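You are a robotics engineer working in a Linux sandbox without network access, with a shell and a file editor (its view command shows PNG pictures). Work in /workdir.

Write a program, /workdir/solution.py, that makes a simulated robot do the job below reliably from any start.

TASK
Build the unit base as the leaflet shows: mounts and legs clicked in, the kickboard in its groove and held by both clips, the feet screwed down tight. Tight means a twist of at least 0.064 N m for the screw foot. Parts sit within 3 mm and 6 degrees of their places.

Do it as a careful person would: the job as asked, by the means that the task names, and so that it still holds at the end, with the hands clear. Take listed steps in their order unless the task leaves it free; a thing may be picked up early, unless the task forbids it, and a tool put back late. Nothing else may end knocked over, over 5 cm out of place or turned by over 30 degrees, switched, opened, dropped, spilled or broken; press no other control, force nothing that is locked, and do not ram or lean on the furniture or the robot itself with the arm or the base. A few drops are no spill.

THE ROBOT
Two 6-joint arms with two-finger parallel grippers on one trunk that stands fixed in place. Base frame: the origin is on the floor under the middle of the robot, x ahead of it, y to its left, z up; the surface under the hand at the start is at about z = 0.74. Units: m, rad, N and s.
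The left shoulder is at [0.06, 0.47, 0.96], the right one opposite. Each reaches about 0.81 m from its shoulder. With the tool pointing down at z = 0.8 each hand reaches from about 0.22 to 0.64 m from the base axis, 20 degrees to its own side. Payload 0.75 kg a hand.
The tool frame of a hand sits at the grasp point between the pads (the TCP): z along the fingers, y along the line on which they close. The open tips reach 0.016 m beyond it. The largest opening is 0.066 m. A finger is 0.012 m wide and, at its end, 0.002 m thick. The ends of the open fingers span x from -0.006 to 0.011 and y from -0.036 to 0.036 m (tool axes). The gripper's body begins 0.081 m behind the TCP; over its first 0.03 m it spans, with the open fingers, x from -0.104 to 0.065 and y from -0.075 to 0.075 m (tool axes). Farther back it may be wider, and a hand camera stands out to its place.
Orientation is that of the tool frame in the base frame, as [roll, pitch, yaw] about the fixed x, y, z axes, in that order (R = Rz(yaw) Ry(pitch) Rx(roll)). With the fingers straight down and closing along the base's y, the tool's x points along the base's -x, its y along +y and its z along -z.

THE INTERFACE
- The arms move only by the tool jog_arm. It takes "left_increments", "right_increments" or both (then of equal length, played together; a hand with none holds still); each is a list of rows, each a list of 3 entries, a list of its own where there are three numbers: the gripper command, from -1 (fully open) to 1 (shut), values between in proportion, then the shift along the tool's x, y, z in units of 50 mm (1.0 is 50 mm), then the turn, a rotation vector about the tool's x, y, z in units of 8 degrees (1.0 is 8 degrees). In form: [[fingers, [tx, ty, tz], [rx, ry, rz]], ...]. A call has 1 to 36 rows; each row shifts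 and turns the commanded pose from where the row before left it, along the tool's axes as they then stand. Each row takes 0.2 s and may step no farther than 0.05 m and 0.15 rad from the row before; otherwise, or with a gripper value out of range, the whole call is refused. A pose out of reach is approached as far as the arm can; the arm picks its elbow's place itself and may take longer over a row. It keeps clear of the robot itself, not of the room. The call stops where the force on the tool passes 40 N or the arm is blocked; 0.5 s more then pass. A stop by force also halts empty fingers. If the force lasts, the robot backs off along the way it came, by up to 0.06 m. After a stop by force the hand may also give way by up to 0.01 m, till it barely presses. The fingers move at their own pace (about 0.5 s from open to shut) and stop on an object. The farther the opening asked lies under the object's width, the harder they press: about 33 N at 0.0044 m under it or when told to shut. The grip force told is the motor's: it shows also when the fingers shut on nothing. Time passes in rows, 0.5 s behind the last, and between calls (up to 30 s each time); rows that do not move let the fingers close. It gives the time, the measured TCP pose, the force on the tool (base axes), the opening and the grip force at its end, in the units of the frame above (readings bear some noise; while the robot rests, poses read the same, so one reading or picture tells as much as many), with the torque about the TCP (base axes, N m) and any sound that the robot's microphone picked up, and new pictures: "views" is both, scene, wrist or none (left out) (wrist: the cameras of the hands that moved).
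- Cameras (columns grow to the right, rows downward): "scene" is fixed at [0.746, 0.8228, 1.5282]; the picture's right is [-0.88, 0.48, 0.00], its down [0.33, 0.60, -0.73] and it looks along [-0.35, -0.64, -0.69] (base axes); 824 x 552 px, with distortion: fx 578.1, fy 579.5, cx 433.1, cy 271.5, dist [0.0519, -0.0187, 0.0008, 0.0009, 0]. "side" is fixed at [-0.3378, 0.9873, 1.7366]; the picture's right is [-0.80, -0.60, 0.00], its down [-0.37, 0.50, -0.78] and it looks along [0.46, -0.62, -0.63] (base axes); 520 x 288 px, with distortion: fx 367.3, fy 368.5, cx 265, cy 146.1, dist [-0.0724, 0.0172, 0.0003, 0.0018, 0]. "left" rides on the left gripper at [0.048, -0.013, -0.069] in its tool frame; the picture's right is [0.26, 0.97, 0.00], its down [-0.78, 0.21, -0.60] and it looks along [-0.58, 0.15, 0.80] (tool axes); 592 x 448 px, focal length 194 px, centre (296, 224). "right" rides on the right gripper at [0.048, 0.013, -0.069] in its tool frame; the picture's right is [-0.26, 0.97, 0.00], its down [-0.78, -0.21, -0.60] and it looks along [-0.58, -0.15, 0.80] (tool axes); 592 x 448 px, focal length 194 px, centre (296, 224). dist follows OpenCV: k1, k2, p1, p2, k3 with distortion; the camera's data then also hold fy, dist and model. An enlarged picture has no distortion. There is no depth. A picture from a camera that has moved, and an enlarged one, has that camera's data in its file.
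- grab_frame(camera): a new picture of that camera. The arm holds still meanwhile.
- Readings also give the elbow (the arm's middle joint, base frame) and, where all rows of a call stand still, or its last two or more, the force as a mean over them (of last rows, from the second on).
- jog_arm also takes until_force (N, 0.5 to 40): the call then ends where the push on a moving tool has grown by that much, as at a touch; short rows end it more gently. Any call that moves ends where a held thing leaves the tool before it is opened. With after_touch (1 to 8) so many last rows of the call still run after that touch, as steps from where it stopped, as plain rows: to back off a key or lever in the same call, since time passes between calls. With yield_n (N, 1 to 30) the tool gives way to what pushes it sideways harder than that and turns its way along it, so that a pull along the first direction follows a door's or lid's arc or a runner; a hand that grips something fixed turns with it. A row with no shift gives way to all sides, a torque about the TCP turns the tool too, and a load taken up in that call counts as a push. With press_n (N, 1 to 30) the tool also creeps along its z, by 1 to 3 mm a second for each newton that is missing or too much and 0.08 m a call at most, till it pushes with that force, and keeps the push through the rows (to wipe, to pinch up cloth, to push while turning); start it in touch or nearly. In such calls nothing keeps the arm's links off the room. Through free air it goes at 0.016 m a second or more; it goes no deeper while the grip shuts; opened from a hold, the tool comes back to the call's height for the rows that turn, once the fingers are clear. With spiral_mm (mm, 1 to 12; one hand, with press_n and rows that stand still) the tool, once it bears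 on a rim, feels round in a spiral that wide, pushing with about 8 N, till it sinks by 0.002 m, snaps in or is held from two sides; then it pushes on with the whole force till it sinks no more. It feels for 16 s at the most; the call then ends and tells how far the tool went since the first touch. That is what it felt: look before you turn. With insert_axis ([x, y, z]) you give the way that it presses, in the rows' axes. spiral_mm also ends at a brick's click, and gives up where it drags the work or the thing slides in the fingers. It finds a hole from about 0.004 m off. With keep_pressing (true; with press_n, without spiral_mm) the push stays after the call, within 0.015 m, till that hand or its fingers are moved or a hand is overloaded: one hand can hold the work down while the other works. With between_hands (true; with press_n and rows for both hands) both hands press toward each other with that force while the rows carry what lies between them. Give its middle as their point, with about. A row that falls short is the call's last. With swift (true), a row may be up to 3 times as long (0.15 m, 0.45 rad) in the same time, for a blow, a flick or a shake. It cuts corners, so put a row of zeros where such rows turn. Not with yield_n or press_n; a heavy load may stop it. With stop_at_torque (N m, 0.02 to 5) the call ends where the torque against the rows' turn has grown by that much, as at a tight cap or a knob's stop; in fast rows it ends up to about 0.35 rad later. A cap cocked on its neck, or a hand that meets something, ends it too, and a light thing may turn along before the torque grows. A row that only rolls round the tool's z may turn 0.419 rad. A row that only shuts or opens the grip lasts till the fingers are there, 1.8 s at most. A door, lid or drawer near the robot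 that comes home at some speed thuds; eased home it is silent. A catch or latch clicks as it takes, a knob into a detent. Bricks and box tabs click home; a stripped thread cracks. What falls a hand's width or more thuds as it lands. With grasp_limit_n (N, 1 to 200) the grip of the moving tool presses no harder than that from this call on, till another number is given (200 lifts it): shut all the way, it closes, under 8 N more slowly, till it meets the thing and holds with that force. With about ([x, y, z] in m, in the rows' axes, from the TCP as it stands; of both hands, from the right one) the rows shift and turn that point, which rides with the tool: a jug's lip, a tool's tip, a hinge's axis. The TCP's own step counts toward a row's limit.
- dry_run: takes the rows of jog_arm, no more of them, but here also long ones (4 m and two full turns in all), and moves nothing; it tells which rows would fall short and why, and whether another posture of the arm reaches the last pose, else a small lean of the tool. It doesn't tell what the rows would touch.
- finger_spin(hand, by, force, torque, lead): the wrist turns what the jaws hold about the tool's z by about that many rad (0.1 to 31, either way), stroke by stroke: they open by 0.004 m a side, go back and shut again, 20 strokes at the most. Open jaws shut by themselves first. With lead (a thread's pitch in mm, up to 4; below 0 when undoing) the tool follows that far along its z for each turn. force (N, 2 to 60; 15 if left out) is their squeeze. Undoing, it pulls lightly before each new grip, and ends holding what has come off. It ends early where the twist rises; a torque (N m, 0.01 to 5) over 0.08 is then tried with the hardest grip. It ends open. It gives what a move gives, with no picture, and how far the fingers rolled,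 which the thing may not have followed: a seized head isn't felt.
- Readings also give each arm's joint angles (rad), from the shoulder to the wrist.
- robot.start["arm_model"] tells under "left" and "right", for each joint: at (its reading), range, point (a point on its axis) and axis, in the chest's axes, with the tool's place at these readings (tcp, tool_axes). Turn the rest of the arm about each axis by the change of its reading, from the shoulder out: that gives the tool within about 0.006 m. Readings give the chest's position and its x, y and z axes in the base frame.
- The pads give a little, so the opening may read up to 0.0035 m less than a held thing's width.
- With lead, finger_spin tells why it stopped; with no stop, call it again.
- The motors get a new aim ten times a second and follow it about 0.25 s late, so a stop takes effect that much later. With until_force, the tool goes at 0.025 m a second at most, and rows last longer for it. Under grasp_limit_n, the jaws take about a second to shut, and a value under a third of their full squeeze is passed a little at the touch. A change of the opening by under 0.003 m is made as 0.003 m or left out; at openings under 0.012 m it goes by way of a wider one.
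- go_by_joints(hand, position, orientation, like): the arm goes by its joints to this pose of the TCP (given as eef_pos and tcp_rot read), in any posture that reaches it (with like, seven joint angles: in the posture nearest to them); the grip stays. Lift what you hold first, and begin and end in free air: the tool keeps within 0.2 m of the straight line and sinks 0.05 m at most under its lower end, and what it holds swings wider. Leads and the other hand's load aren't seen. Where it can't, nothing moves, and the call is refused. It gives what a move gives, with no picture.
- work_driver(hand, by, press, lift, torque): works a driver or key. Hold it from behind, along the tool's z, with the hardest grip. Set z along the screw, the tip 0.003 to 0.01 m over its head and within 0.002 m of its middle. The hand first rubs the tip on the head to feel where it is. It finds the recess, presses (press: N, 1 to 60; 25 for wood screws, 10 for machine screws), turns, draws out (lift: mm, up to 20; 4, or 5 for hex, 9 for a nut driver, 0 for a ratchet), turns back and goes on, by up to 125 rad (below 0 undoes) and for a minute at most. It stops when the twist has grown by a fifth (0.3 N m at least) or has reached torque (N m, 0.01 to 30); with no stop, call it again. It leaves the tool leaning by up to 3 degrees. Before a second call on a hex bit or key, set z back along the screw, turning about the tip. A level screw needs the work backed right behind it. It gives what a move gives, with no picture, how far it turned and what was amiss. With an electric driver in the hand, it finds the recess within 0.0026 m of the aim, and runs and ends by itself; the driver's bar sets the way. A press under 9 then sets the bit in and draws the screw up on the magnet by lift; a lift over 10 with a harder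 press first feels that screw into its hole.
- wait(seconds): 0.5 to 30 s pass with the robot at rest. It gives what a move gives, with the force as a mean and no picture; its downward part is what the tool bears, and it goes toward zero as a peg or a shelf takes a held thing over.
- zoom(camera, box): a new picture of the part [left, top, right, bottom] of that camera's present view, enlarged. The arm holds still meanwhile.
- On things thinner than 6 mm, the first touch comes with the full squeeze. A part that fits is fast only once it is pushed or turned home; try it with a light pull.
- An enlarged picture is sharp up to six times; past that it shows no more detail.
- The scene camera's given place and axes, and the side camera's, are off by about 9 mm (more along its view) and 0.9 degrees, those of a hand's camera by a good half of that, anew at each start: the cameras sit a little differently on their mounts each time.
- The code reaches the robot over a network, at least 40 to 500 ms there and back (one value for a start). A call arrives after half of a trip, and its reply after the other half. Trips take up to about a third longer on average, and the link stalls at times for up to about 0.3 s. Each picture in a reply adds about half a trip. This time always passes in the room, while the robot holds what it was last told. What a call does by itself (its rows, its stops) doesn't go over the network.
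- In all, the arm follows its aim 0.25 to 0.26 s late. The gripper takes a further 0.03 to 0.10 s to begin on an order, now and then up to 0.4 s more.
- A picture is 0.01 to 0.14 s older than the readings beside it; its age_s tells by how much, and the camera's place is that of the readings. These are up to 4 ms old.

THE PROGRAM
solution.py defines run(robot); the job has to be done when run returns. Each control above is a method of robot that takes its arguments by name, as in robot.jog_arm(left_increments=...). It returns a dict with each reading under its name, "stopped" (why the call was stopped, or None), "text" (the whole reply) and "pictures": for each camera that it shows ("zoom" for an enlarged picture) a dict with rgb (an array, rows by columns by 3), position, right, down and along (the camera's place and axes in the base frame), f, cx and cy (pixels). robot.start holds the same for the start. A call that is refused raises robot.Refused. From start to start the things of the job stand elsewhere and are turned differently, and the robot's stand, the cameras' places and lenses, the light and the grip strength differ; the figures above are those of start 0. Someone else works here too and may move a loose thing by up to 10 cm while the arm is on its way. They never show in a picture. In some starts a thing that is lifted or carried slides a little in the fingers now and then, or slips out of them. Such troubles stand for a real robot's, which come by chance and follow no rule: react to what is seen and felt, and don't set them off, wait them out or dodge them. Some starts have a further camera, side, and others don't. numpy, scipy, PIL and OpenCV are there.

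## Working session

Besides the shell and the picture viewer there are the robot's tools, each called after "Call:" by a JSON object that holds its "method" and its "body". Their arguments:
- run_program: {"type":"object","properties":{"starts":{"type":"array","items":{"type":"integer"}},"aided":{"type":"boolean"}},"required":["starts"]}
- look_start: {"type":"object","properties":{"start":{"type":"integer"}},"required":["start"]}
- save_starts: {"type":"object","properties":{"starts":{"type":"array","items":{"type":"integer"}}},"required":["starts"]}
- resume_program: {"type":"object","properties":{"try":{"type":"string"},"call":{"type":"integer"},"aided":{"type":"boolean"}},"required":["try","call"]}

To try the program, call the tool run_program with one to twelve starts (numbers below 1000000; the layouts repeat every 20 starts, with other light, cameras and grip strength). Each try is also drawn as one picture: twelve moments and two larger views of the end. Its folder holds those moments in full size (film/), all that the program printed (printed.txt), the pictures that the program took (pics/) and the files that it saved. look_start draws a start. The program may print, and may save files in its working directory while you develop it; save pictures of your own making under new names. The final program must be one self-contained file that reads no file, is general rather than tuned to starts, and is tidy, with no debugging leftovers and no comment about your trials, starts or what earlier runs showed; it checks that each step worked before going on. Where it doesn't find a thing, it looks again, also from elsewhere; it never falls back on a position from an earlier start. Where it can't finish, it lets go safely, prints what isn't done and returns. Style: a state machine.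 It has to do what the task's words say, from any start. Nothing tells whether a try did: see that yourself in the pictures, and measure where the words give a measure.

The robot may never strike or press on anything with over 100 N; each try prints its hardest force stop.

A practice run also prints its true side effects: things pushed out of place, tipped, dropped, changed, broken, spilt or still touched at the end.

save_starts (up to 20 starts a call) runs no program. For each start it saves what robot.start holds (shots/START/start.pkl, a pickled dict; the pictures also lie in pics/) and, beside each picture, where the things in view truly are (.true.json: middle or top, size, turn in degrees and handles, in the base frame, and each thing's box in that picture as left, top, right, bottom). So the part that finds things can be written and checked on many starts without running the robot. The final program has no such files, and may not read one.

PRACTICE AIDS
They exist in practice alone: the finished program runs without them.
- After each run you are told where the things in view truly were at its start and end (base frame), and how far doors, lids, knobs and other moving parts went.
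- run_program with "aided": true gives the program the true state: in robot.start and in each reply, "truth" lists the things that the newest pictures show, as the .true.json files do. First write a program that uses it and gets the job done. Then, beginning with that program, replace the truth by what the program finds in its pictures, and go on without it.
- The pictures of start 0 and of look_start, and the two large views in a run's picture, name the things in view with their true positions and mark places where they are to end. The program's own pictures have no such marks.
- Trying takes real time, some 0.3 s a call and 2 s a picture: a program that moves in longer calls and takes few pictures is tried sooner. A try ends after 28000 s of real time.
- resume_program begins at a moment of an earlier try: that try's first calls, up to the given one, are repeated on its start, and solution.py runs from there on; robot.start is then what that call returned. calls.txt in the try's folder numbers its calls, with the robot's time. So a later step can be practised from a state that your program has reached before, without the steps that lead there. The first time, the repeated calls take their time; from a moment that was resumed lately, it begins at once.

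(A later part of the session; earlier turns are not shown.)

```bash
cd /workdir; cat src/a_head.py src/b_parts.py
```

```text
"""Builds the unit base: mounts, legs, kickboard, clips and feet, in the leaflet's order.

The program is a state machine (class Builder). It calibrates both arms on the floor board,
finds the parts with the hand cameras, and brings each part to its seat, by way of the board
where one grasp cannot do it. Poses are 4 x 4 matrices in the base frame; units are m, rad, N.
"""
import itertools
from dataclasses import dataclass

import cv2
import numpy as np
from numpy.linalg import inv, norm
from scipy import ndimage
from scipy.linalg import block_diag
from scipy.optimize import least_squares
from scipy.spatial import ConvexHull
from scipy.spatial.transform import Rotation


class Trouble(Exception):
    """A step did not work out; the robot has to let go and look again."""


# ---------------------------------------------------------------------------------- geometry

X, Y, Z = np.eye(3)


def at(x=0.0, y=0.0, z=0.0):
    """A translation, or an array of them."""
    p = np.stack(np.broadcast_arrays(x, y, z), -1)
    pose = np.zeros(p.shape[:-1] + (4, 4)) + np.eye(4)
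    pose[..., :3, 3] = p
    return pose


def about(axis, angle):
    """A turn about a coordinate axis, or an array of them."""
    pose = np.zeros(np.shape(angle) + (4, 4)) + np.eye(4)
    i, j = (axis + 1) % 3, (axis + 2) % 3
    pose[..., i, i] = pose[..., j, j] = np.cos(angle)
    pose[..., j, i] = np.sin(angle)
    pose[..., i, j] = -np.sin(angle)
    return pose


def rx(angle):
    return about(0, angle)


def ry(angle):
    return about(1, angle)


def rz(angle):
    return about(2, angle)


def pose_of(step):
    """The pose for a shift and a rotation vector."""
    pose = at(*step[:3])
    pose[:3, :3] = Rotation.from_rotvec(step[3:6]).as_matrix()
    return pose


def step_of(pose):
    """The shift and the rotation vector of a pose, or of each in a row of poses."""
    return np.concatenate([pose[..., :3, 3], Rotation.from_matrix(pose[..., :3, :3]).as_rotvec()], -1)


def place(pose, points):
    """Points (n x 3) carried by a pose or by an array of poses."""
    return np.asarray(points) @ pose[..., :3, :3].swapaxes(-1, -2) + pose[..., None, :3, 3]


def spot(pose, point=(0.0, 0.0, 0.0)):
    """One point carried by a pose or by an array of poses."""
    return place(pose, [point])[..., 0, :]


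def unit(v):
    return v / np.maximum(norm(v, axis=-1, keepdims=True), 1e-12)


def yaw_of(pose):
    return np.arctan2(pose[1, 0], pose[0, 0])


def tilt_of(pose):
    return np.arccos(np.clip(pose[..., 2, 2], -1, 1))


def straight(start, end, stride):
    """Poses on the straight way between two poses, without the first."""
    step = step_of(inv(start) @ end)
    count = int(max(norm(step[:3]), 0.2 * norm(step[3:])) / stride) + 1
    return np.array([start @ pose_of(step * k / count) for k in range(1, count + 1)])


def lattice(*axes):
    """All combinations of the values along each axis, one in each row."""
    return np.array(list(itertools.product(*axes)), float)


# ------------------------------------------------------------------------------------- parts

TABLE = 0.74
FLOOR_HALF = np.array([0.15, 0.14])
FLOOR_THICKNESS = 0.018
GROOVE = (-0.1208, -0.1033)
HOLES = lattice((-0.1, 0.1), (-0.068, 0.09))
HOLE_RADIUS = 0.0075
PAD = np.array([0.003, 0.0, 0.006])


def lathe(*rings):
    """Corners of a convex turned shape, from (radius, height) pairs in mm."""
    angle = np.arange(48) * np.pi / 24
    return np.concatenate([np.c_[r * np.cos(angle), r * np.sin(angle), np.full(48, z)]
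                           for r, z in rings]) / 1000


def block(xs, ys, zs):
    """Corners of a box, from its limits in mm."""
    return lattice(xs, ys, zs) / 1000


@dataclass(eq=False)
class Kind:
    """A kind of part. Its frame lies at the end that goes down, with z along its axis."""
    name: str
    colour: str
    pieces: list        # convex pieces that make up its shape
    tilts: tuple        # the tilts (degrees) at which it can rest on a level top
    holds: list         # height, width and steepest lean (degrees) of each place to grip it
    entry: float        # how far it goes down from the rim of its seat
    round: bool = True

    def __post_init__(self):
        self.corners = np.concatenate(self.pieces)
        self.middle = np.array([0.0, 0.0, self.corners[:, 2].max() / 2])
        self.flip = at(*self.middle) @ ry(np.pi) @ at(*-self.middle)

    def resting(self, tilt, yaw):
        """The pose in which it rests on the plane z = 0, with its middle over the origin."""
        pose = rz(yaw) @ rx(np.radians(tilt)) @ at(*-self.middle)
        return at(z=-place(pose, self.corners)[:, 2].min()) @ pose


RAILS = [block((x - 13, x + 13), (8, 16), (45, 82)) for x in (-100, 100)]
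KICKBOARD_STAND = block((-65, 65), (-31, 31), (-5, 27))
FLOOR_BLOCK = block((-150, 150), (-140, 140), (-18, 0))
HOLDER = block((-76, 76), (-76, 76), (0, 17))
MOUNT = Kind('mount', 'black', [lathe((7, 0), (7, 10)), lathe((28, 10.5), (28, 14), (27, 15)),
                                lathe((20.5, 15), (20.5, 35))],
             (0, 27, 109, 180), [(0.028, 0.041, 60)], 0.0105)
LEG = Kind('leg', 'black', [lathe((15, 0), (16, 1), (16, 20)), lathe((18, 20), (18, 52)),
                            lathe((16, 52), (16, 84), (15, 85))],
           (0, 90), [(0.069, 0.032, 90), (0.042, 0.036, 130)], 0.020)
KICKBOARD = Kind('kickboard', 'green',
                 [block((x, x + 30), (-8, 8), (0, 88)) for x in range(-150, 150, 30)],
                 (0, 90), [(0.068, 0.016, 40)], 0.005, round=False)
CLIP = Kind('clip', 'orange', [lathe((20.5, 0), (20.5, 16)), block((-3, 3), (-33, -19), (0, 16)),
                               block((-8.7, 8.7), (-35, -32), (0, 16))],
            (0,), [(0.013, 0.041, 40)], 0.033, round=False)
FOOT = Kind('foot', 'grey', [lathe((9, 0), (10.3, 2), (10.3, 20)), lathe((24.8, 20), (24.8, 36))],
            (0, 52, 90, 180), [(0.030, 0.0495, 130)], 0.0085)
KINDS = (MOUNT, LEG, KICKBOARD, CLIP, FOOT)
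FOOT_TIGHT = 0.0695
FOOT_PITCH = 0.004


@dataclass(eq=False)
class Part:
    """A loose part and where it was last seen."""
    kind: Kind
    pose: np.ndarray
    failures: int = 0


@dataclass(eq=False)
class Seat:
    """A place for a part, in the frame of the floor board's upper face."""
    kind: Kind
    local: np.ndarray
    filled: bool = False
    done: bool = False


def make_seats():
    """All seats, in the order of the leaflet's steps."""
    return ([Seat(MOUNT, at(x, y, -0.0105)) for x, y in HOLES]
            + [Seat(LEG, at(x, y, 0.0045)) for x, y in HOLES]
            + [Seat(KICKBOARD, at(0.0, np.mean(GROOVE), -0.005))]
            + [Seat(CLIP, at(x, y, 0.0565)) for x, y in HOLES if y < 0]
            + [Seat(FOOT, at(x, y, 0.081)) for x, y in HOLES])


def solids_of(kind, pose):
    """The convex solids that a part takes up."""
    return [place(pose, piece) for piece in kind.pieces + (RAILS if kind is KICKBOARD else [])]
```

```bash
cd /workdir; cat src/c_arm.py src/d_space.py
```

```text
# -------------------------------------------------------------------------------------- arms

UPPER_ARM, BEND = np.hypot(0.3, 0.05955), np.arctan2(0.05955, 0.3)
FOREARM, HAND = 0.3, 0.1997
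FULL_OPENING = 0.066
JOINT_LOW = np.array([-2.0, -0.9, 0.50, -2.0, 0.28, -2.9])
JOINT_HIGH = np.array([2.0, 1.19, 2.75, 2.0, 2.08, 2.9])
STIFFNESS = np.array([100.0, 300.0, 300.0, 50.0, 100.0, 50.0])
RUN_UP = np.array([0.02, 0.035, 0.028, 0.02, 0.02, 0.02])


class Arm:
    """One soft arm. Its commands make up for sag, joint friction and the force it exerts."""

    def __init__(self, robot, side):
        self.robot, self.side = robot, side
        self.sign = 1 if side == 'left' else -1
        self.shoulder = np.array([0.06, 0.47 * self.sign, 0.96])
        self.reply = robot.start
        self.offsets, self.stand = np.zeros(6), np.eye(4)
        self.eye = self.nominal_eye = self._nominal_eye()
        self.wood, self.white = np.zeros(3), 0.0
        self.sag = np.array([0.0, -0.015, -0.007, 0.0, 0.0, 0.0])
        self.slack = np.array([0.005, 0.012, 0.007, 0.003, 0.003, 0.004])
        self.bearing, self.trim = np.zeros(6), np.zeros(6)
        self.force = np.zeros(3)
        self.opening = FULL_OPENING
        self.sounds = []
        self.command = self._read_pose()
        self.goal = self.joints()
        self.anchored = False

    def _nominal_eye(self):
        along = unit(np.array([-0.577, 0.1527 * self.sign, 0.8023]))
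        right = unit(np.array([0.256 * self.sign, 0.9667, 0.0]))
        eye = at(0.0475, -0.0126 * self.sign, -0.0689)
        eye[:3, :3] = Rotation.from_matrix(np.c_[right, np.cross(along, right), along]).as_matrix()
        return eye

    # Kinematics

    def adopt(self, errors):
        """Takes on errors of the joint readings, of the camera's mount and of the arm's stand."""
        self.offsets, self.eye = errors[:6], self.nominal_eye @ pose_of(errors[6:12])
        self.stand = at(*self.shoulder) @ pose_of(errors[12:]) @ at(*-self.shoulder)

    def elbow(self, q):
        return (at(*self.shoulder) @ rz(q[..., 0]) @ ry(q[..., 1] + BEND) @ at(z=UPPER_ARM)
                @ ry(q[..., 2] - BEND - np.pi / 2))

    def forward(self, q):
        return (self.elbow(q) @ at(FOREARM) @ rx(q[..., 3]) @ ry(q[..., 4]) @ rx(q[..., 5])
                @ at(HAND) @ ry(np.pi / 2))

    def jacobian(self, q):
        tool = self.forward(q)
        steps = [step_of(inv(tool) @ moved) for moved in self.forward(q + 1e-5 * np.eye(6))]
        return np.kron(np.eye(2), tool[:3, :3]) @ np.transpose(steps) / 1e-5

    def tool_at(self, q):
        """Where the tool truly is when the joints read q."""
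        return self.stand @ self.forward(q + self.offsets)

    def joints_for(self, tool):
        """The joint readings that bring the tool to a pose, or to each of many."""
        tool = inv(self.stand) @ tool
        wrist = tool[..., :3, 3] - HAND * tool[..., :3, 2] - self.shoulder
        out, up = norm(wrist[..., :2], axis=-1), wrist[..., 2]
        span = np.hypot(out, up)
        cosine = (UPPER_ARM ** 2 + span ** 2 - FOREARM ** 2) / (2 * UPPER_ARM * span)
        raised = np.arctan2(out, up) - np.arccos(np.clip(cosine, -1, 1))
        pitch = np.arctan2(UPPER_ARM * np.cos(raised) - up, out - UPPER_ARM * np.sin(raised))
        heading = np.arctan2(wrist[..., 1], wrist[..., 0])
        rest = ry(-pitch) @ rz(-heading) @ tool @ ry(-np.pi / 2)
        return np.stack([heading, raised - BEND, pitch + np.pi / 2 - raised + BEND,
                         np.arctan2(rest[..., 1, 0], -rest[..., 2, 0]),
                         np.arccos(np.clip(rest[..., 0, 0], -1, 1)),
                         np.arctan2(rest[..., 0, 1], rest[..., 0, 2])], -1) - self.offsets

    @staticmethod
    def strain(q):
        """A cost for postures near full stretch or a straight wrist; infinite out of range."""
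        cost = (6 * np.maximum(0.9 - q[..., 2], 0) ** 2 + 6 * np.maximum(0.6 - q[..., 4], 0) ** 2
                + 0.1 * q[..., 3] ** 2 + 0.02 * q[..., 5] ** 2)
        return np.where(((q >= JOINT_LOW) & (q <= JOINT_HIGH)).all(-1), cost, np.inf)

    def facing(self, point, lean=0.0, sway=0.0, roll=0.0):
        """A tool pose at a point: fingers down, then leaning outward, sideways, and rolled."""
        heading = np.arctan2(*(point - self.shoulder)[1::-1])
        return at(*point) @ rz(heading) @ ry(np.pi - lean) @ rx(sway) @ rz(roll)

    # Readings

    def read(self, name):
        return np.array(self.reply[f'{self.side}_{name}'])

    def _read_pose(self):
        turn = Rotation.from_euler('xyz', self.read('tcp_rot')).as_rotvec()
        return pose_of(np.r_[self.read('eef_pos'), turn])

    def joints(self):
        """The joint readings, refined by the finer reading of the tool's pose."""
        q = np.delete(self.read('joint angles'), 2)
        q[[0, 3, 5]] *= -self.sign
        tool = self.forward(q)
        miss = np.kron(np.eye(2), tool[:3, :3]) @ step_of(inv(tool) @ self._read_pose())
        weight = np.diag([1, 1, 1, 0.3, 0.3, 0.3])
        slope = weight @ self.jacobian(q)
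        return q + np.linalg.solve(slope.T @ slope + 0.01 * np.eye(6), slope.T @ weight @ miss)

    def tool(self):
        return self.tool_at(self.joints())

    def holds(self, width):
        return abs(self.read('width') + 0.001 - width) < 0.0035

    # Commands

    def _take(self, reply):
        self.reply = reply
        self.sounds += [line for line in reply['text'].splitlines() if line.startswith('heard')]
        if reply['stopped']:
            self.command, self.goal = self._read_pose(), self.joints()
            self.force, self.anchored = np.zeros(3), False
            raise Trouble(f'{self.side} arm: {reply["stopped"]}')

    def _play(self, commands, **options):
        """Sends joint commands, one row each, or more where the step is long."""
        grip, rows = 1 - 2 * self.opening / FULL_OPENING, []
        for target in self.forward(np.array(commands)):
            for pose in straight(self.command, target, 0.029):
                step = step_of(inv(self.command) @ pose)
                rows.append([grip, (step[:3] / 0.05).tolist(), (np.degrees(step[3:]) / 8).tolist()])
                self.command = pose
        for first in range(0, len(rows), 36):
            self._take(self.robot.jog_arm(**{f'{self.side}_increments': rows[first:first + 36]},
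                                          **options))

    def _torque(self, q, force):
        slope = self.jacobian(q + self.offsets)
        lever = self.tool_at(q)[:3, :3] @ PAD
        return slope.T @ np.r_[force, np.cross(lever, force)]

    def _aim(self, q):
        """The command under which the joints come to rest at q."""
        give = self._torque(q, self.force) / STIFFNESS if self.force.any() else 0.0
        return q + self.sag + self.trim + self.slack * self.bearing + give

    def anchor(self):
        """Makes the commanded pose known again; the hand has to be in free air."""
        if not self.anchored:
            self.goal, self.bearing = self.joints(), np.zeros(6)
            self.command = self.forward(self._aim(self.goal))
            turn = Rotation.from_matrix(self.command[:3, :3]).as_euler('xyz')
            try:
                self._take(self.robot.go_by_joints(
                    hand=self.side, position=spot(self.command).tolist(), orientation=turn.tolist(),
                    like=self.read('joint angles').tolist()))
                self.anchored = True
            except self.robot.Refused:
                self.command = self._read_pose()

    def follow(self, path):
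        """Moves along joint positions, taking up the slack of each joint that turns back."""
        commands = []
        for q in path:
            before = self.bearing
            self.bearing = np.clip(before + (q - self.goal) / 0.001, -1, 1)
            if abs(self.bearing - before).max() > 0.9:
                commands.append(self._aim(self.goal) - 0.15 * self.slack * self.bearing)
            commands.append(self._aim(q))
            self.goal = q
        self._play(commands)

    def _within_range(self, path):
        if ((path < JOINT_LOW - 0.13) | (path > JOINT_HIGH + 0.1)).any():
            raise Trouble(f'{self.side} arm: out of reach')
        return path

    def miss(self, tool, point=PAD):
        """How far a point that rides with the tool is from where a tool pose would put it."""
        return spot(tool, point) - spot(self.tool(), point)

    def slide(self, tool, stride=0.005):
        """Moves the tool straight to a pose."""
        way = straight(self.tool_at(self.goal), tool, stride)
        self.follow(self._within_range(self.joints_for(way)))

    def reach(self, tool, tolerance, tries=3, point=PAD):
        """Slides to a pose and corrects what the joints then lag; tells how far off it stays."""
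        self.slide(tool)
        for _ in range(tries):
            if not tolerance < norm(self.miss(tool, point)) < 0.02:
                break
            target, self.goal = self.goal, self.joints()
            self.trim = self.trim + 0.8 * (target - self.goal)
            self.follow([target])
        return norm(self.miss(tool, point))

    def settle(self, tool, point, tolerance):
        """Comes down to a pose with a run-up in each joint, till a point is right."""
        self.goal, below = self._within_range(self.joints_for(at(z=[0, -0.008]) @ tool))
        self.bearing = np.where(below >= self.goal, 1.0, -1.0)
        run_up = self.bearing * RUN_UP + below - self.goal
        for gain in (0.9, 0.7, 0.6, 0.5, 0.5, 0.5, 0.5, 0.0):
            self._play([self._aim(self.goal) - k * run_up for k in (1.2, 1, 0.5, 0.25, 0.1, 0)])
            miss = norm(self.miss(tool, point) * [1, 1, 0.4])
            if not tolerance < miss < 0.02:
                break
            self.trim = self.trim + gain * (self.goal - self.joints())
        if miss > 0.004:
            self.anchored = False
            raise Trouble(f'{self.side} arm: does not come to its aim')

    def push(self, force):
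        """Exerts a force from where the tool now is; a force of zero lets it relax."""
        self.goal, self.force = self.joints(), np.array(force, float)
        self.bearing = np.tanh(self._torque(self.goal, self.force) / STIFFNESS / 0.002)
        self._play([self._aim(self.goal)] * 3)

    def rest(self):
        self._play([self._aim(self.goal)])

    def set_jaws(self, opening, limit=200):
        self.opening = opening
        self._play([self._aim(self.goal)], grasp_limit_n=limit)
        self.rest()

    def measure_play(self):
        """Swings all joints a little to find their sag and the slack that friction leaves."""
        way, lags = np.array([1, 1, -1, 1, 1, 1]), []
        for start, end in ((0, 0.04), (0.04, 0)) * 3:
            commands = [self.goal + self.sag + k * way for k in np.linspace(start, end, 6)[1:]]
            self._play(commands)
            lags.append(commands[-1] - self.joints())
        forth, back = np.mean(lags[2::2], 0), np.mean(lags[1::2], 0)
        self.slack = np.clip((forth - back) / 2 * way, 0.002, 0.02)
        self.sag, self.bearing = (forth + back) / 2, -way


# -------------------------------------------------------------------------------- free space

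CELL = 0.0025
GRID_LOW, GRID_SHAPE = np.array([-0.1, -0.9]), (440, 720)
GRID = GRID_LOW + CELL * np.stack(np.indices(GRID_SHAPE), -1)


def fill_hull(image, points, value=1):
    """Paints the convex hull of (column, row) points."""
    corners = np.round(np.clip(points, -8000, 8000) * 16).astype(np.int32)
    cv2.fillConvexPoly(image, cv2.convexHull(corners), value, shift=4)
    return image


def grown(image, radius):
    size = 2 * int(round(radius)) + 1
    return cv2.dilate(image, cv2.getStructuringElement(cv2.MORPH_ELLIPSE, (size, size)))


def footprint(points):
    """The grid cells under the convex hull of some points."""
    cells = (points[:, 1::-1] - GRID_LOW[::-1]) / CELL
    return fill_hull(np.zeros(GRID_SHAPE, np.uint8), cells) > 0


def look_up(image, points):
    """The values of a grid map under some points."""
    cells = np.round((points[..., :2] - GRID_LOW) / CELL).astype(int)
    cells = np.clip(cells, 0, np.array(GRID_SHAPE) - 1)
    return image[cells[..., 0], cells[..., 1]]


def bare_ground():
    """Heights of the table and of the robot's own stand."""
    heights = np.full(GRID_SHAPE, TABLE, np.float32)
    heights[GRID[..., 0] < 0.175] = 0.835
    heights[np.hypot(GRID[..., 0] - 0.06, abs(GRID[..., 1]) - 0.47) < 0.075] = 1.0
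    return heights


def finger_points(opening):
    """Points on the two fingers, in the tool frame."""
    points = []
    for back in (0, 4, 9, 15, 22, 31, 42, 55, 70):
        half, thick = 5 + 0.29 * back, 2.5 + 0.48 * back
        points += [(3 + x * half, side * (500 * opening + y * thick), 15.5 - back)
                   for x in (-1, 0, 1) for y in (0, 1) for side in (-1, 1)]
    return np.array(points) / 1000


BODY_POINTS = np.concatenate([
    block(np.linspace(-104, 65, 9), np.linspace(-75, 75, 8), [-81]),
    block((-104, -20, 65), (-75, 0, 75), [-111]),
    block((35, 55, 72), (-35, 0, 35), [-56]),
    block((-45, 45), (-45, 45), (-160, -230))])


class Space:
    """A height map of all that the hand, the forearm and a carried part have to stay above."""

    def __init__(self, ground, solids):
        self.heights = ground.copy()
        for points in solids:
            under = footprint(points)
            self.heights[under] = np.maximum(self.heights[under], points[:, 2].max())
        self.maps = {margin: grown(self.heights, margin / 1000 / CELL) for margin in (2, 7, 12, 25)}

    def gap(self, points, margin):
        """The least height of points over all that lies within a margin (mm) beside them."""
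        return (points[..., 2] - look_up(self.maps[margin], points)).min(-1)

    @staticmethod
    def _body(arm, q):
        forearm = place(arm.elbow(q), block(np.linspace(60, 300, 7), (-30, 30), [0]))
        return np.concatenate([place(arm.tool_at(q), BODY_POINTS), forearm - 0.045 * Z], -2)

    def crowding(self, arm, q, opening):
        """A cost for postures that come close to things; infinite where they would touch."""
        fingers, body = place(arm.tool_at(q), finger_points(opening)), self._body(arm, q)
        cost = (0.6 * (self.gap(fingers, 7) < 0) + 0.15 * (self.gap(fingers, 12) < 0)
                + np.clip(1 - self.gap(body, 25) / 0.02, 0, 1))
        return np.where((self.gap(fingers, 2) > 0) & (self.gap(body, 12) > 0.004), cost, np.inf)

    def headroom(self, arm, q, load, margin):
        """The least height over things along a path, for the arm and for what it carries."""
        hand = np.concatenate([finger_points(arm.opening or 0.05), load])
        return min(self.gap(place(arm.tool_at(q), hand), margin).min(),
                   self.gap(self._body(arm, q), margin).min())

    @staticmethod
    def _climb(arm, q, height):
        """The path from a posture up to a height, drawn in as far as the reach asks."""
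        tool = arm.tool_at(q)
        inward = unit((arm.shoulder - spot(tool)) * [1, 1, 0])
        rise = max(height - tool[2, 3], 0)
        for pull in (0.0, 0.01, 0.02, 0.04, 0.06, 0.09, 0.12, -0.03, -0.06):
            top = at(*(rise * Z + pull * inward)) @ tool
            if np.isfinite(arm.strain(arm.joints_for(top))):
                path = np.vstack([q, arm.joints_for(straight(tool, top, 0.012))])
                if abs(np.diff(path, axis=0)).max() < 0.4:
                    return path
        return q[None]

    def route(self, arm, goal, load):
        """Three legs to a posture: up, across at the lowest clear height, and down."""
        best, best_room = None, -np.inf
        for height in np.arange(0.80, 1.13, 0.02):
            up, down = self._climb(arm, arm.goal, height), self._climb(arm, goal, height)[::-1]
            probe = arm.forward(np.linspace(up[-1], down[0], 20))
            length = sum(max(norm(step[:3]), 0.22 * norm(step[3:]))
                         for step in map(step_of, inv(probe[:-1]) @ probe[1:]))
            across = np.linspace(up[-1], down[0], int(length / 0.012) + 2)
            room = min(self.headroom(arm, across, load, 25) - 0.025,
                       self.headroom(arm, np.vstack([up, down]), load, 2) + 0.004)
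            if room > best_room + 0.002:
                best, best_room = (up, across, down), room
            if room >= 0:
                break
        return best
```

```bash
cd /workdir; cat src/e_view.py
```

```text
# ---------------------------------------------------------------------------------- pictures

FINGER = np.array([(-2, 0, 15.5), (8, 0, 15.5), (-2, 2.5, 15.5), (8, 2.5, 15.5), (-22, 0, -55),
                   (28.5, 0, -55), (-22, 36, -55), (28.5, 36, -55), (-30, 2, -72),
                   (-30, 50, -72)]) / 1000
WRIST_SIZE, WRIST_FOCUS = np.array([592, 448]), 194.5


def sample(image, pixels):
    """The image at a two-dimensional array of (column, row) places."""
    return cv2.remap(image, pixels.astype(np.float32), None, cv2.INTER_LINEAR,
                     borderMode=cv2.BORDER_REPLICATE)


def soft(x):
    """A smooth step from 0 to 1 around x = 0."""
    return 0.5 + 0.5 * np.tanh(x / 2)


class View:
    """A picture from a hand camera, with the posture in which it was taken."""

    def __init__(self, picture, arm):
        self.arm, self.q, self.width = arm, arm.joints(), float(arm.read('width'))
        self.rgb = picture['rgb'].astype(np.float32)
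        self.f, self.centre = picture['f'], np.array([picture['cx'], picture['cy']]) - 0.5
        self.size = np.array(self.rgb.shape[1::-1])
        self.update()

    def update(self):
        """Takes over the arm's present calibration."""
        self.camera = self.arm.tool_at(self.q) @ self.arm.eye
        self.to_camera = inv(self.camera)
        self.classes = None
        hidden = self.blank()
        for side in (1, -1):
            finger = (FINGER + [0, self.width / 2, 0]) * [1, side, 1]
            fill_hull(hidden, self._pixels(place(inv(self.arm.eye), finger)))
        hidden[max(int(self.centre[1] + 0.72 * self.f), 0):] = 1
        self.hidden = grown(hidden, 1 + 0.012 * self.f)

    def blank(self):
        return np.zeros(self.rgb.shape[:2], np.uint8)

    def _pixels(self, seen):
        return self.centre + self.f * seen[..., :2] / np.maximum(seen[..., 2:], 1e-3)

    def pixels(self, points):
        return self._pixels(place(self.to_camera, points))

    def depth(self, points):
        return place(self.to_camera, points)[..., 2]

    def shows(self, points, hidden):
        """Which points lie in the picture and are not hidden."""
        pixels = self.pixels(points)
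        inside = ((pixels > 3) & (pixels < self.size - 4)).all(-1) & (self.depth(points) > 0.02)
        cells = np.clip(np.round(pixels), 0, self.size - 1).astype(int)
        return inside & (hidden[cells[..., 1], cells[..., 0]] == 0)

    def cover(self, solids):
        """The pixels that convex solids cover."""
        image = self.blank()
        for points in solids:
            ahead = points[self.depth(points) > 0.01]
            if len(ahead) > 2:
                fill_hull(image, self.pixels(ahead))
        return image

    def likeness(self, colour):
        """How much each pixel looks like a colour, from 0 to 1."""
        if self.classes is None:
            self.classes = colour_classes(self)
        return self.classes[colour]


def shades(view):
    return np.log(cv2.GaussianBlur(view.rgb, (0, 0), 0.8) + 8)


def learn_colours(arm, views, floor):
    """Notes how the table's wood and the white floor board look to an arm's camera."""
    wood, white = [], []
    for view in views:
        top = view.cover([place(floor, FLOOR_BLOCK)]) > 0
        near = view.cover([place(floor, FLOOR_BLOCK * [1.6, 1.6, 1])]) > 0
        colours = shades(view)
        white.append(colours[top & (view.hidden == 0)])
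        wood.append(colours[near & ~top & (view.hidden == 0)])
    wood, white = np.concatenate(wood), np.median(np.concatenate(white), 0)
    arm.wood = np.median(wood[(wood - white) @ [1, 0, -1] > 0.25], 0)
    arm.white = white[0] - arm.wood[0]


def colour_classes(view):
    """The likeness to each colour, judged against the table's wood."""
    red, green, blue = np.moveaxis(shades(view) - view.arm.wood.astype(np.float32), -1, 0)
    warm = red - blue
    greenish = soft((0.37 * warm - (red - green) - 0.06) / 0.012) * soft((red + 1.1) / 0.1)
    dull = soft((0.25 * np.maximum(-0.9 - red, 0) - 0.2 - warm) / 0.04) * (1 - greenish)
    white = soft((red - 0.7 * float(view.arm.white) + 0.03) / 0.03)
    orange = soft((warm - 0.2) / 0.04)
    return {'black': dull * soft((-0.4 - red) / 0.08),
            'grey': dull * soft((red + 0.65) / 0.1) * (1 - white),
            'orange': orange,
            'green': greenish,
            'pale': dull * soft((red + 0.4) / 0.1),
            'white': dull * white,
            'wood': (1 - dull - greenish) * (1 - orange)}


def peak_along(offsets, slope, score):
    """For each row, the place of the best-scoring local maximum of slope, and its score."""
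    peaks = np.zeros(slope.shape, bool)
    peaks[:, 2:-2] = (slope[:, 2:-2] >= slope[:, 1:-3]) & (slope[:, 2:-2] > slope[:, 3:-1])
    score = np.where(peaks, score, 0) * np.exp(-0.5 * (offsets / (offsets[-1] - 3)) ** 2)
    rows, best = np.arange(len(slope)), np.clip(score.argmax(1), 1, len(offsets) - 2)
    before, top, after = (slope[rows, best + k] for k in (-1, 0, 1))
    between = 0.5 * (before - after) / np.minimum(before - 2 * top + after, -1e-6)
    return offsets[best] + np.clip(between, -1, 1) * (offsets[1] - offsets[0]), score[rows, best]


def across(pixels, normals, reach):
    """Offsets along the normals of edge pixels, and the pixels there."""
    offsets = np.arange(-reach - 4, reach + 4.01, 0.5 if reach < 12 else 1.0)
    return offsets, pixels[:, None] + offsets[:, None] * normals[:, None]


def slope_along(image, offsets, line):
    stride = offsets[1] - offsets[0]
    return np.gradient(cv2.GaussianBlur(sample(image, line), (7, 1), 0.6 / stride), stride, axis=1)


class FloorEdges:
    """The rim, the groove and the holes of the floor board's white upper face."""

    pivot = np.zeros(3)

    def __init__(self):
        x, y = FLOOR_HALF
        loops = [np.array([(-x, low), (x, low), (x, high), (-x, high)])
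                 for low, high in ((GROOVE[1], y), (-y, GROOVE[0]))]
        angle = -np.arange(14) * np.pi / 7
        loops += [hole + HOLE_RADIUS * np.c_[np.cos(angle), np.sin(angle)] for hole in HOLES]
        points, ways = [], []
        for loop in loops:
            for start, end in zip(loop, np.roll(loop, -1, 0)):
                count = max(int(norm(end - start) / 0.004), 1)
                points += [start + (end - start) * (k + 0.5) / count for k in range(count)]
                ways += [unit(end - start)] * count
        self.points, self.ways = (np.pad(rows, ((0, 0), (0, 1))) for rows in (points, ways))

    def outline(self, view, pose, hidden):
        shown = view.shows(place(pose, self.points), hidden)
        points = self.points[shown]
        pixels = view.pixels(place(pose, points))
        way = unit(view.pixels(place(pose, points + 1e-4 * self.ways[shown])) - pixels)
        return points, pixels, way[:, ::-1] * [-1, 1]

    @staticmethod
    def search(view, pixels, normals, reach, hidden):
        blue = np.ascontiguousarray(view.rgb[..., 2])
        offsets, line = across(pixels, normals, reach)
        slope = -slope_along(blue, offsets, line)
        inner, outer = (sample(blue, line + k * normals[:, None]) for k in (-2.5, 2.5))
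        white = np.percentile(inner.max(1), 70)
        fits = (inner > 0.55 * white) & (outer < 0.8 * inner) & (sample(hidden, line) == 0)
        shift, score = peak_along(offsets, slope, slope * fits)
        return shift, score > 0.03 * white, len(pixels)


class PartEdges:
    """The silhouette of a part against whatever has another colour, above some height."""

    def __init__(self, kind, above):
        self.kind, self.above, self.pivot = kind, above, np.array([0.0, 0.0, kind.holds[0][0]])

    def outline(self, view, pose, hidden):
        points, normals = [np.zeros((0, 3))], [np.zeros((0, 2))]
        for piece in self.kind.pieces:
            depth, pixels = view.depth(place(pose, piece)), view.pixels(place(pose, piece))
            if depth.min() < 0.012:
                continue
            hull = cv2.convexHull(pixels.astype(np.float32), returnPoints=False)[:, 0]
            start, end = hull, np.roll(hull, -1)
            sides = pixels[end] - pixels[start]
            run = np.r_[0, np.cumsum(norm(sides, axis=1))]
            marks = np.arange(0, run[-1], np.clip(run[-1] / 80, 2, 5))
            side = np.searchsorted(run, marks, 'right') - 1
            share = (marks - run[side]) / np.diff(run)[side]
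            start, end = start[side], end[side]
            share = share * depth[start] / (share * depth[start] + (1 - share) * depth[end])
            points.append(piece[start] + share[:, None] * (piece[end] - piece[start]))
            normals.append(unit(sides[side])[:, ::-1] * [1, -1])
        points, normals = np.concatenate(points), np.concatenate(normals)
        pixels = view.pixels(place(pose, points))
        body = view.cover(place(pose, piece) for piece in self.kind.pieces)
        beyond = np.clip(np.round(pixels + 2.5 * normals), 0, view.size - 1).astype(int)
        keep = (view.shows(place(pose, points), hidden) & (body[beyond[:, 1], beyond[:, 0]] == 0)
                & (place(pose, points)[:, 2] > self.above))
        return points[keep], pixels[keep], normals[keep]

    def search(self, view, pixels, normals, reach, hidden):
        offsets, line = across(pixels, normals, reach)
        slope = norm(slope_along(view.rgb, offsets, line), axis=2)
        likeness = view.likeness(self.kind.colour)
        inner, outer = (sample(likeness, line + k * normals[:, None]) for k in (-2.5, 2.5))
        score = np.sqrt(slope) * inner * (1.15 - outer) * (sample(hidden, line) == 0)
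        shift, score = peak_along(offsets, slope, score)
        blends = (score <= 0.25) & (outer[:, len(offsets) // 2] > 0.5)
        return shift, score > 0.25, len(pixels) - 0.6 * blends.sum()


@dataclass
class Fit:
    pose: np.ndarray
    matched: int = 0
    share: float = 0.0
    doubt: np.ndarray = None  # covariance of the pose, in the model's axes


def fit_edges(model, views, guess, spread, reaches, masks=None, axes=np.eye(4)):
    """Moves a model from a guess till its edges lie on those in the pictures.

    spread: how far off the guess may be, along and about the axes. reaches: how far (mm) edges
    are sought in each round. masks: the pixels to leave out, for each view.
    """
    pivot, turn = at(*model.pivot), np.kron(np.eye(2), (inv(axes) @ guess)[:3, :3])
    stiff = block_diag(turn.T / np.square(spread) @ turn, 1 / 0.25 ** 2)
    nudges = pivot @ np.array([pose_of(step) for step in 1e-5 * np.eye(6)]) @ inv(pivot)
    pose = guess
    for reach in reaches:
        pairs, expected = [], 0
        for view, hidden in zip(views, masks or [view.hidden for view in views]):
            points, pixels, normals = model.outline(view, pose, hidden)
            if len(points) > 4:
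                scale = 1000 * view.depth(place(pose, points)) / view.f
                shift, found, count = model.search(
                    view, pixels, normals, max(2.0, round(reach / np.median(scale))), hidden)
                targets = pixels + shift[:, None] * normals
                pairs.append((view, points[found], targets[found], normals[found], scale[found]))
                expected += count
        if sum(len(pair[1]) for pair in pairs) < 12:
            return Fit(guess)

        def misses(poses):
            return np.concatenate([((targets - view.pixels(place(poses, points))) * normals).sum(-1)
                                   * scale for view, points, targets, normals, scale in pairs], -1)

        pixel, bloom = np.concatenate([pair[4] for pair in pairs]), 0.0
        for power in (1, 1, 2, 2):
            miss = misses(pose)
            slope = np.vstack([(miss - misses(pose @ nudges)) / 1e-5, pixel])
            miss = miss - bloom * pixel
            weight = (1 + (miss / np.maximum(reach / 3, 0.7 * pixel)) ** 2) ** -power
            weight *= min(1, 60 / len(miss)) / (0.12 + 0.25 * pixel + 0.03 * reach) ** 2
            strayed = np.r_[step_of(inv(guess @ pivot) @ pose @ pivot), bloom]
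            doubt = inv(slope * weight @ slope.T + stiff)
            step = doubt @ (slope * weight @ miss - stiff @ strayed)
            pose, bloom = pose @ pivot @ pose_of(step) @ inv(pivot), bloom + step[6]
    matched = int((abs(misses(pose) - bloom * pixel) < 0.35 + 0.6 * pixel).sum())
    return Fit(pose, matched, matched / expected, doubt[:6, :6])


FLOOR_EDGES = FloorEdges()
FLOOR_TOP = TABLE + FLOOR_THICKNESS
FREE = [0.03] * 3 + [0.1] * 3


def level_points(height):
    """Every other grid cell, at a height."""
    cells = GRID[::2, ::2]
    return np.dstack([cells, np.full(cells.shape[:2], height)])


def seen_from_above(view, image, height):
    """An image laid on the level plane at a height, and which cells of it the view shows."""
    points = level_points(height)
    return sample(image, view.pixels(points)), view.shows(points, view.hidden)


def fit_floor_widely(view, guesses):
    fits = [fit_edges(FLOOR_EDGES, [view], guess, FREE, (36, 24, 15, 9, 6, 4, 3))
            for guess in guesses]
    return max(fits, key=lambda fit: fit.matched)


def find_floor(view):
    """Looks for the floor board anywhere in a view."""
    blue = np.ascontiguousarray(view.rgb[..., 2])
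    level, shown = seen_from_above(view, blue, FLOOR_TOP)
    white = np.clip((level / np.percentile(level[shown], 98) - 0.65) / 0.1, -1, 1) * shown
    cells = 2 * CELL * (np.stack(np.indices((101, 101)), -1) - 50)
    peaks = []
    for yaw in np.radians(np.arange(0, 90, 7.5)):
        outside = abs(cells @ rz(yaw)[:2, :2]).max(-1) - FLOOR_HALF.mean()
        stamp = np.where(outside < 0, 1.0, -1.5 * (outside < 0.03))
        score = cv2.filter2D(white.astype(np.float32), -1, stamp, borderType=cv2.BORDER_CONSTANT)
        row, column = np.unravel_index(score.argmax(), score.shape)
        peaks.append((score.max(), yaw, *GRID[2 * row, 2 * column]))
    return fit_floor_widely(view, [at(x, y, FLOOR_TOP) @ rz(yaw + quarter * np.pi / 2)
                                   for _, yaw, x, y in sorted(peaks)[-2:] for quarter in range(4)])


def calibrate(arms, sightings, floor):
    """Finds each arm's errors and the floor's pose from (view, floor in camera, doubt) triples.

    Returns the floor's pose and how far (mm) each sighting lies from it.
    """
    spread = np.r_[0.05, 0.05, 0.002, 0.1,
                   np.tile(np.repeat([0.015, 0.05, 0.006, 0.005, 0.003, 0.005], 3), len(arms))]
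    level = at(*floor[:2, 3], FLOOR_TOP) @ rz(yaw_of(floor))
    least_doubt = np.diag(np.repeat([0.0002, 0.0005], 3) ** 2)
    weights = np.array([inv(np.linalg.cholesky(doubt + least_doubt)) for *_, doubt in sightings])

    def adopt(x):
        for arm, errors in zip(arms, (x * spread)[4:].reshape(len(arms), -1)):
            arm.adopt(errors)
        return level @ at(*(x * spread)[:3]) @ rz(x[3] * spread[3])

    def misses(x):
        pose = adopt(x)
        return step_of(inv([view.arm.tool_at(view.q) @ view.arm.eye @ seen
                            for view, seen, _ in sightings]) @ pose)

    def weighted(x):
        miss = (weights @ misses(x)[..., None])[..., 0]
        return np.r_[np.ravel(miss / (1 + (miss ** 2).sum(1, keepdims=True) / 9) ** 0.35), x]

    x = least_squares(weighted, np.zeros(len(spread)), method='lm', ftol=1e-4).x
    return adopt(x), 1000 * norm(misses(x) * [1, 1, 1, 0.15, 0.15, 0.15], axis=1)
```

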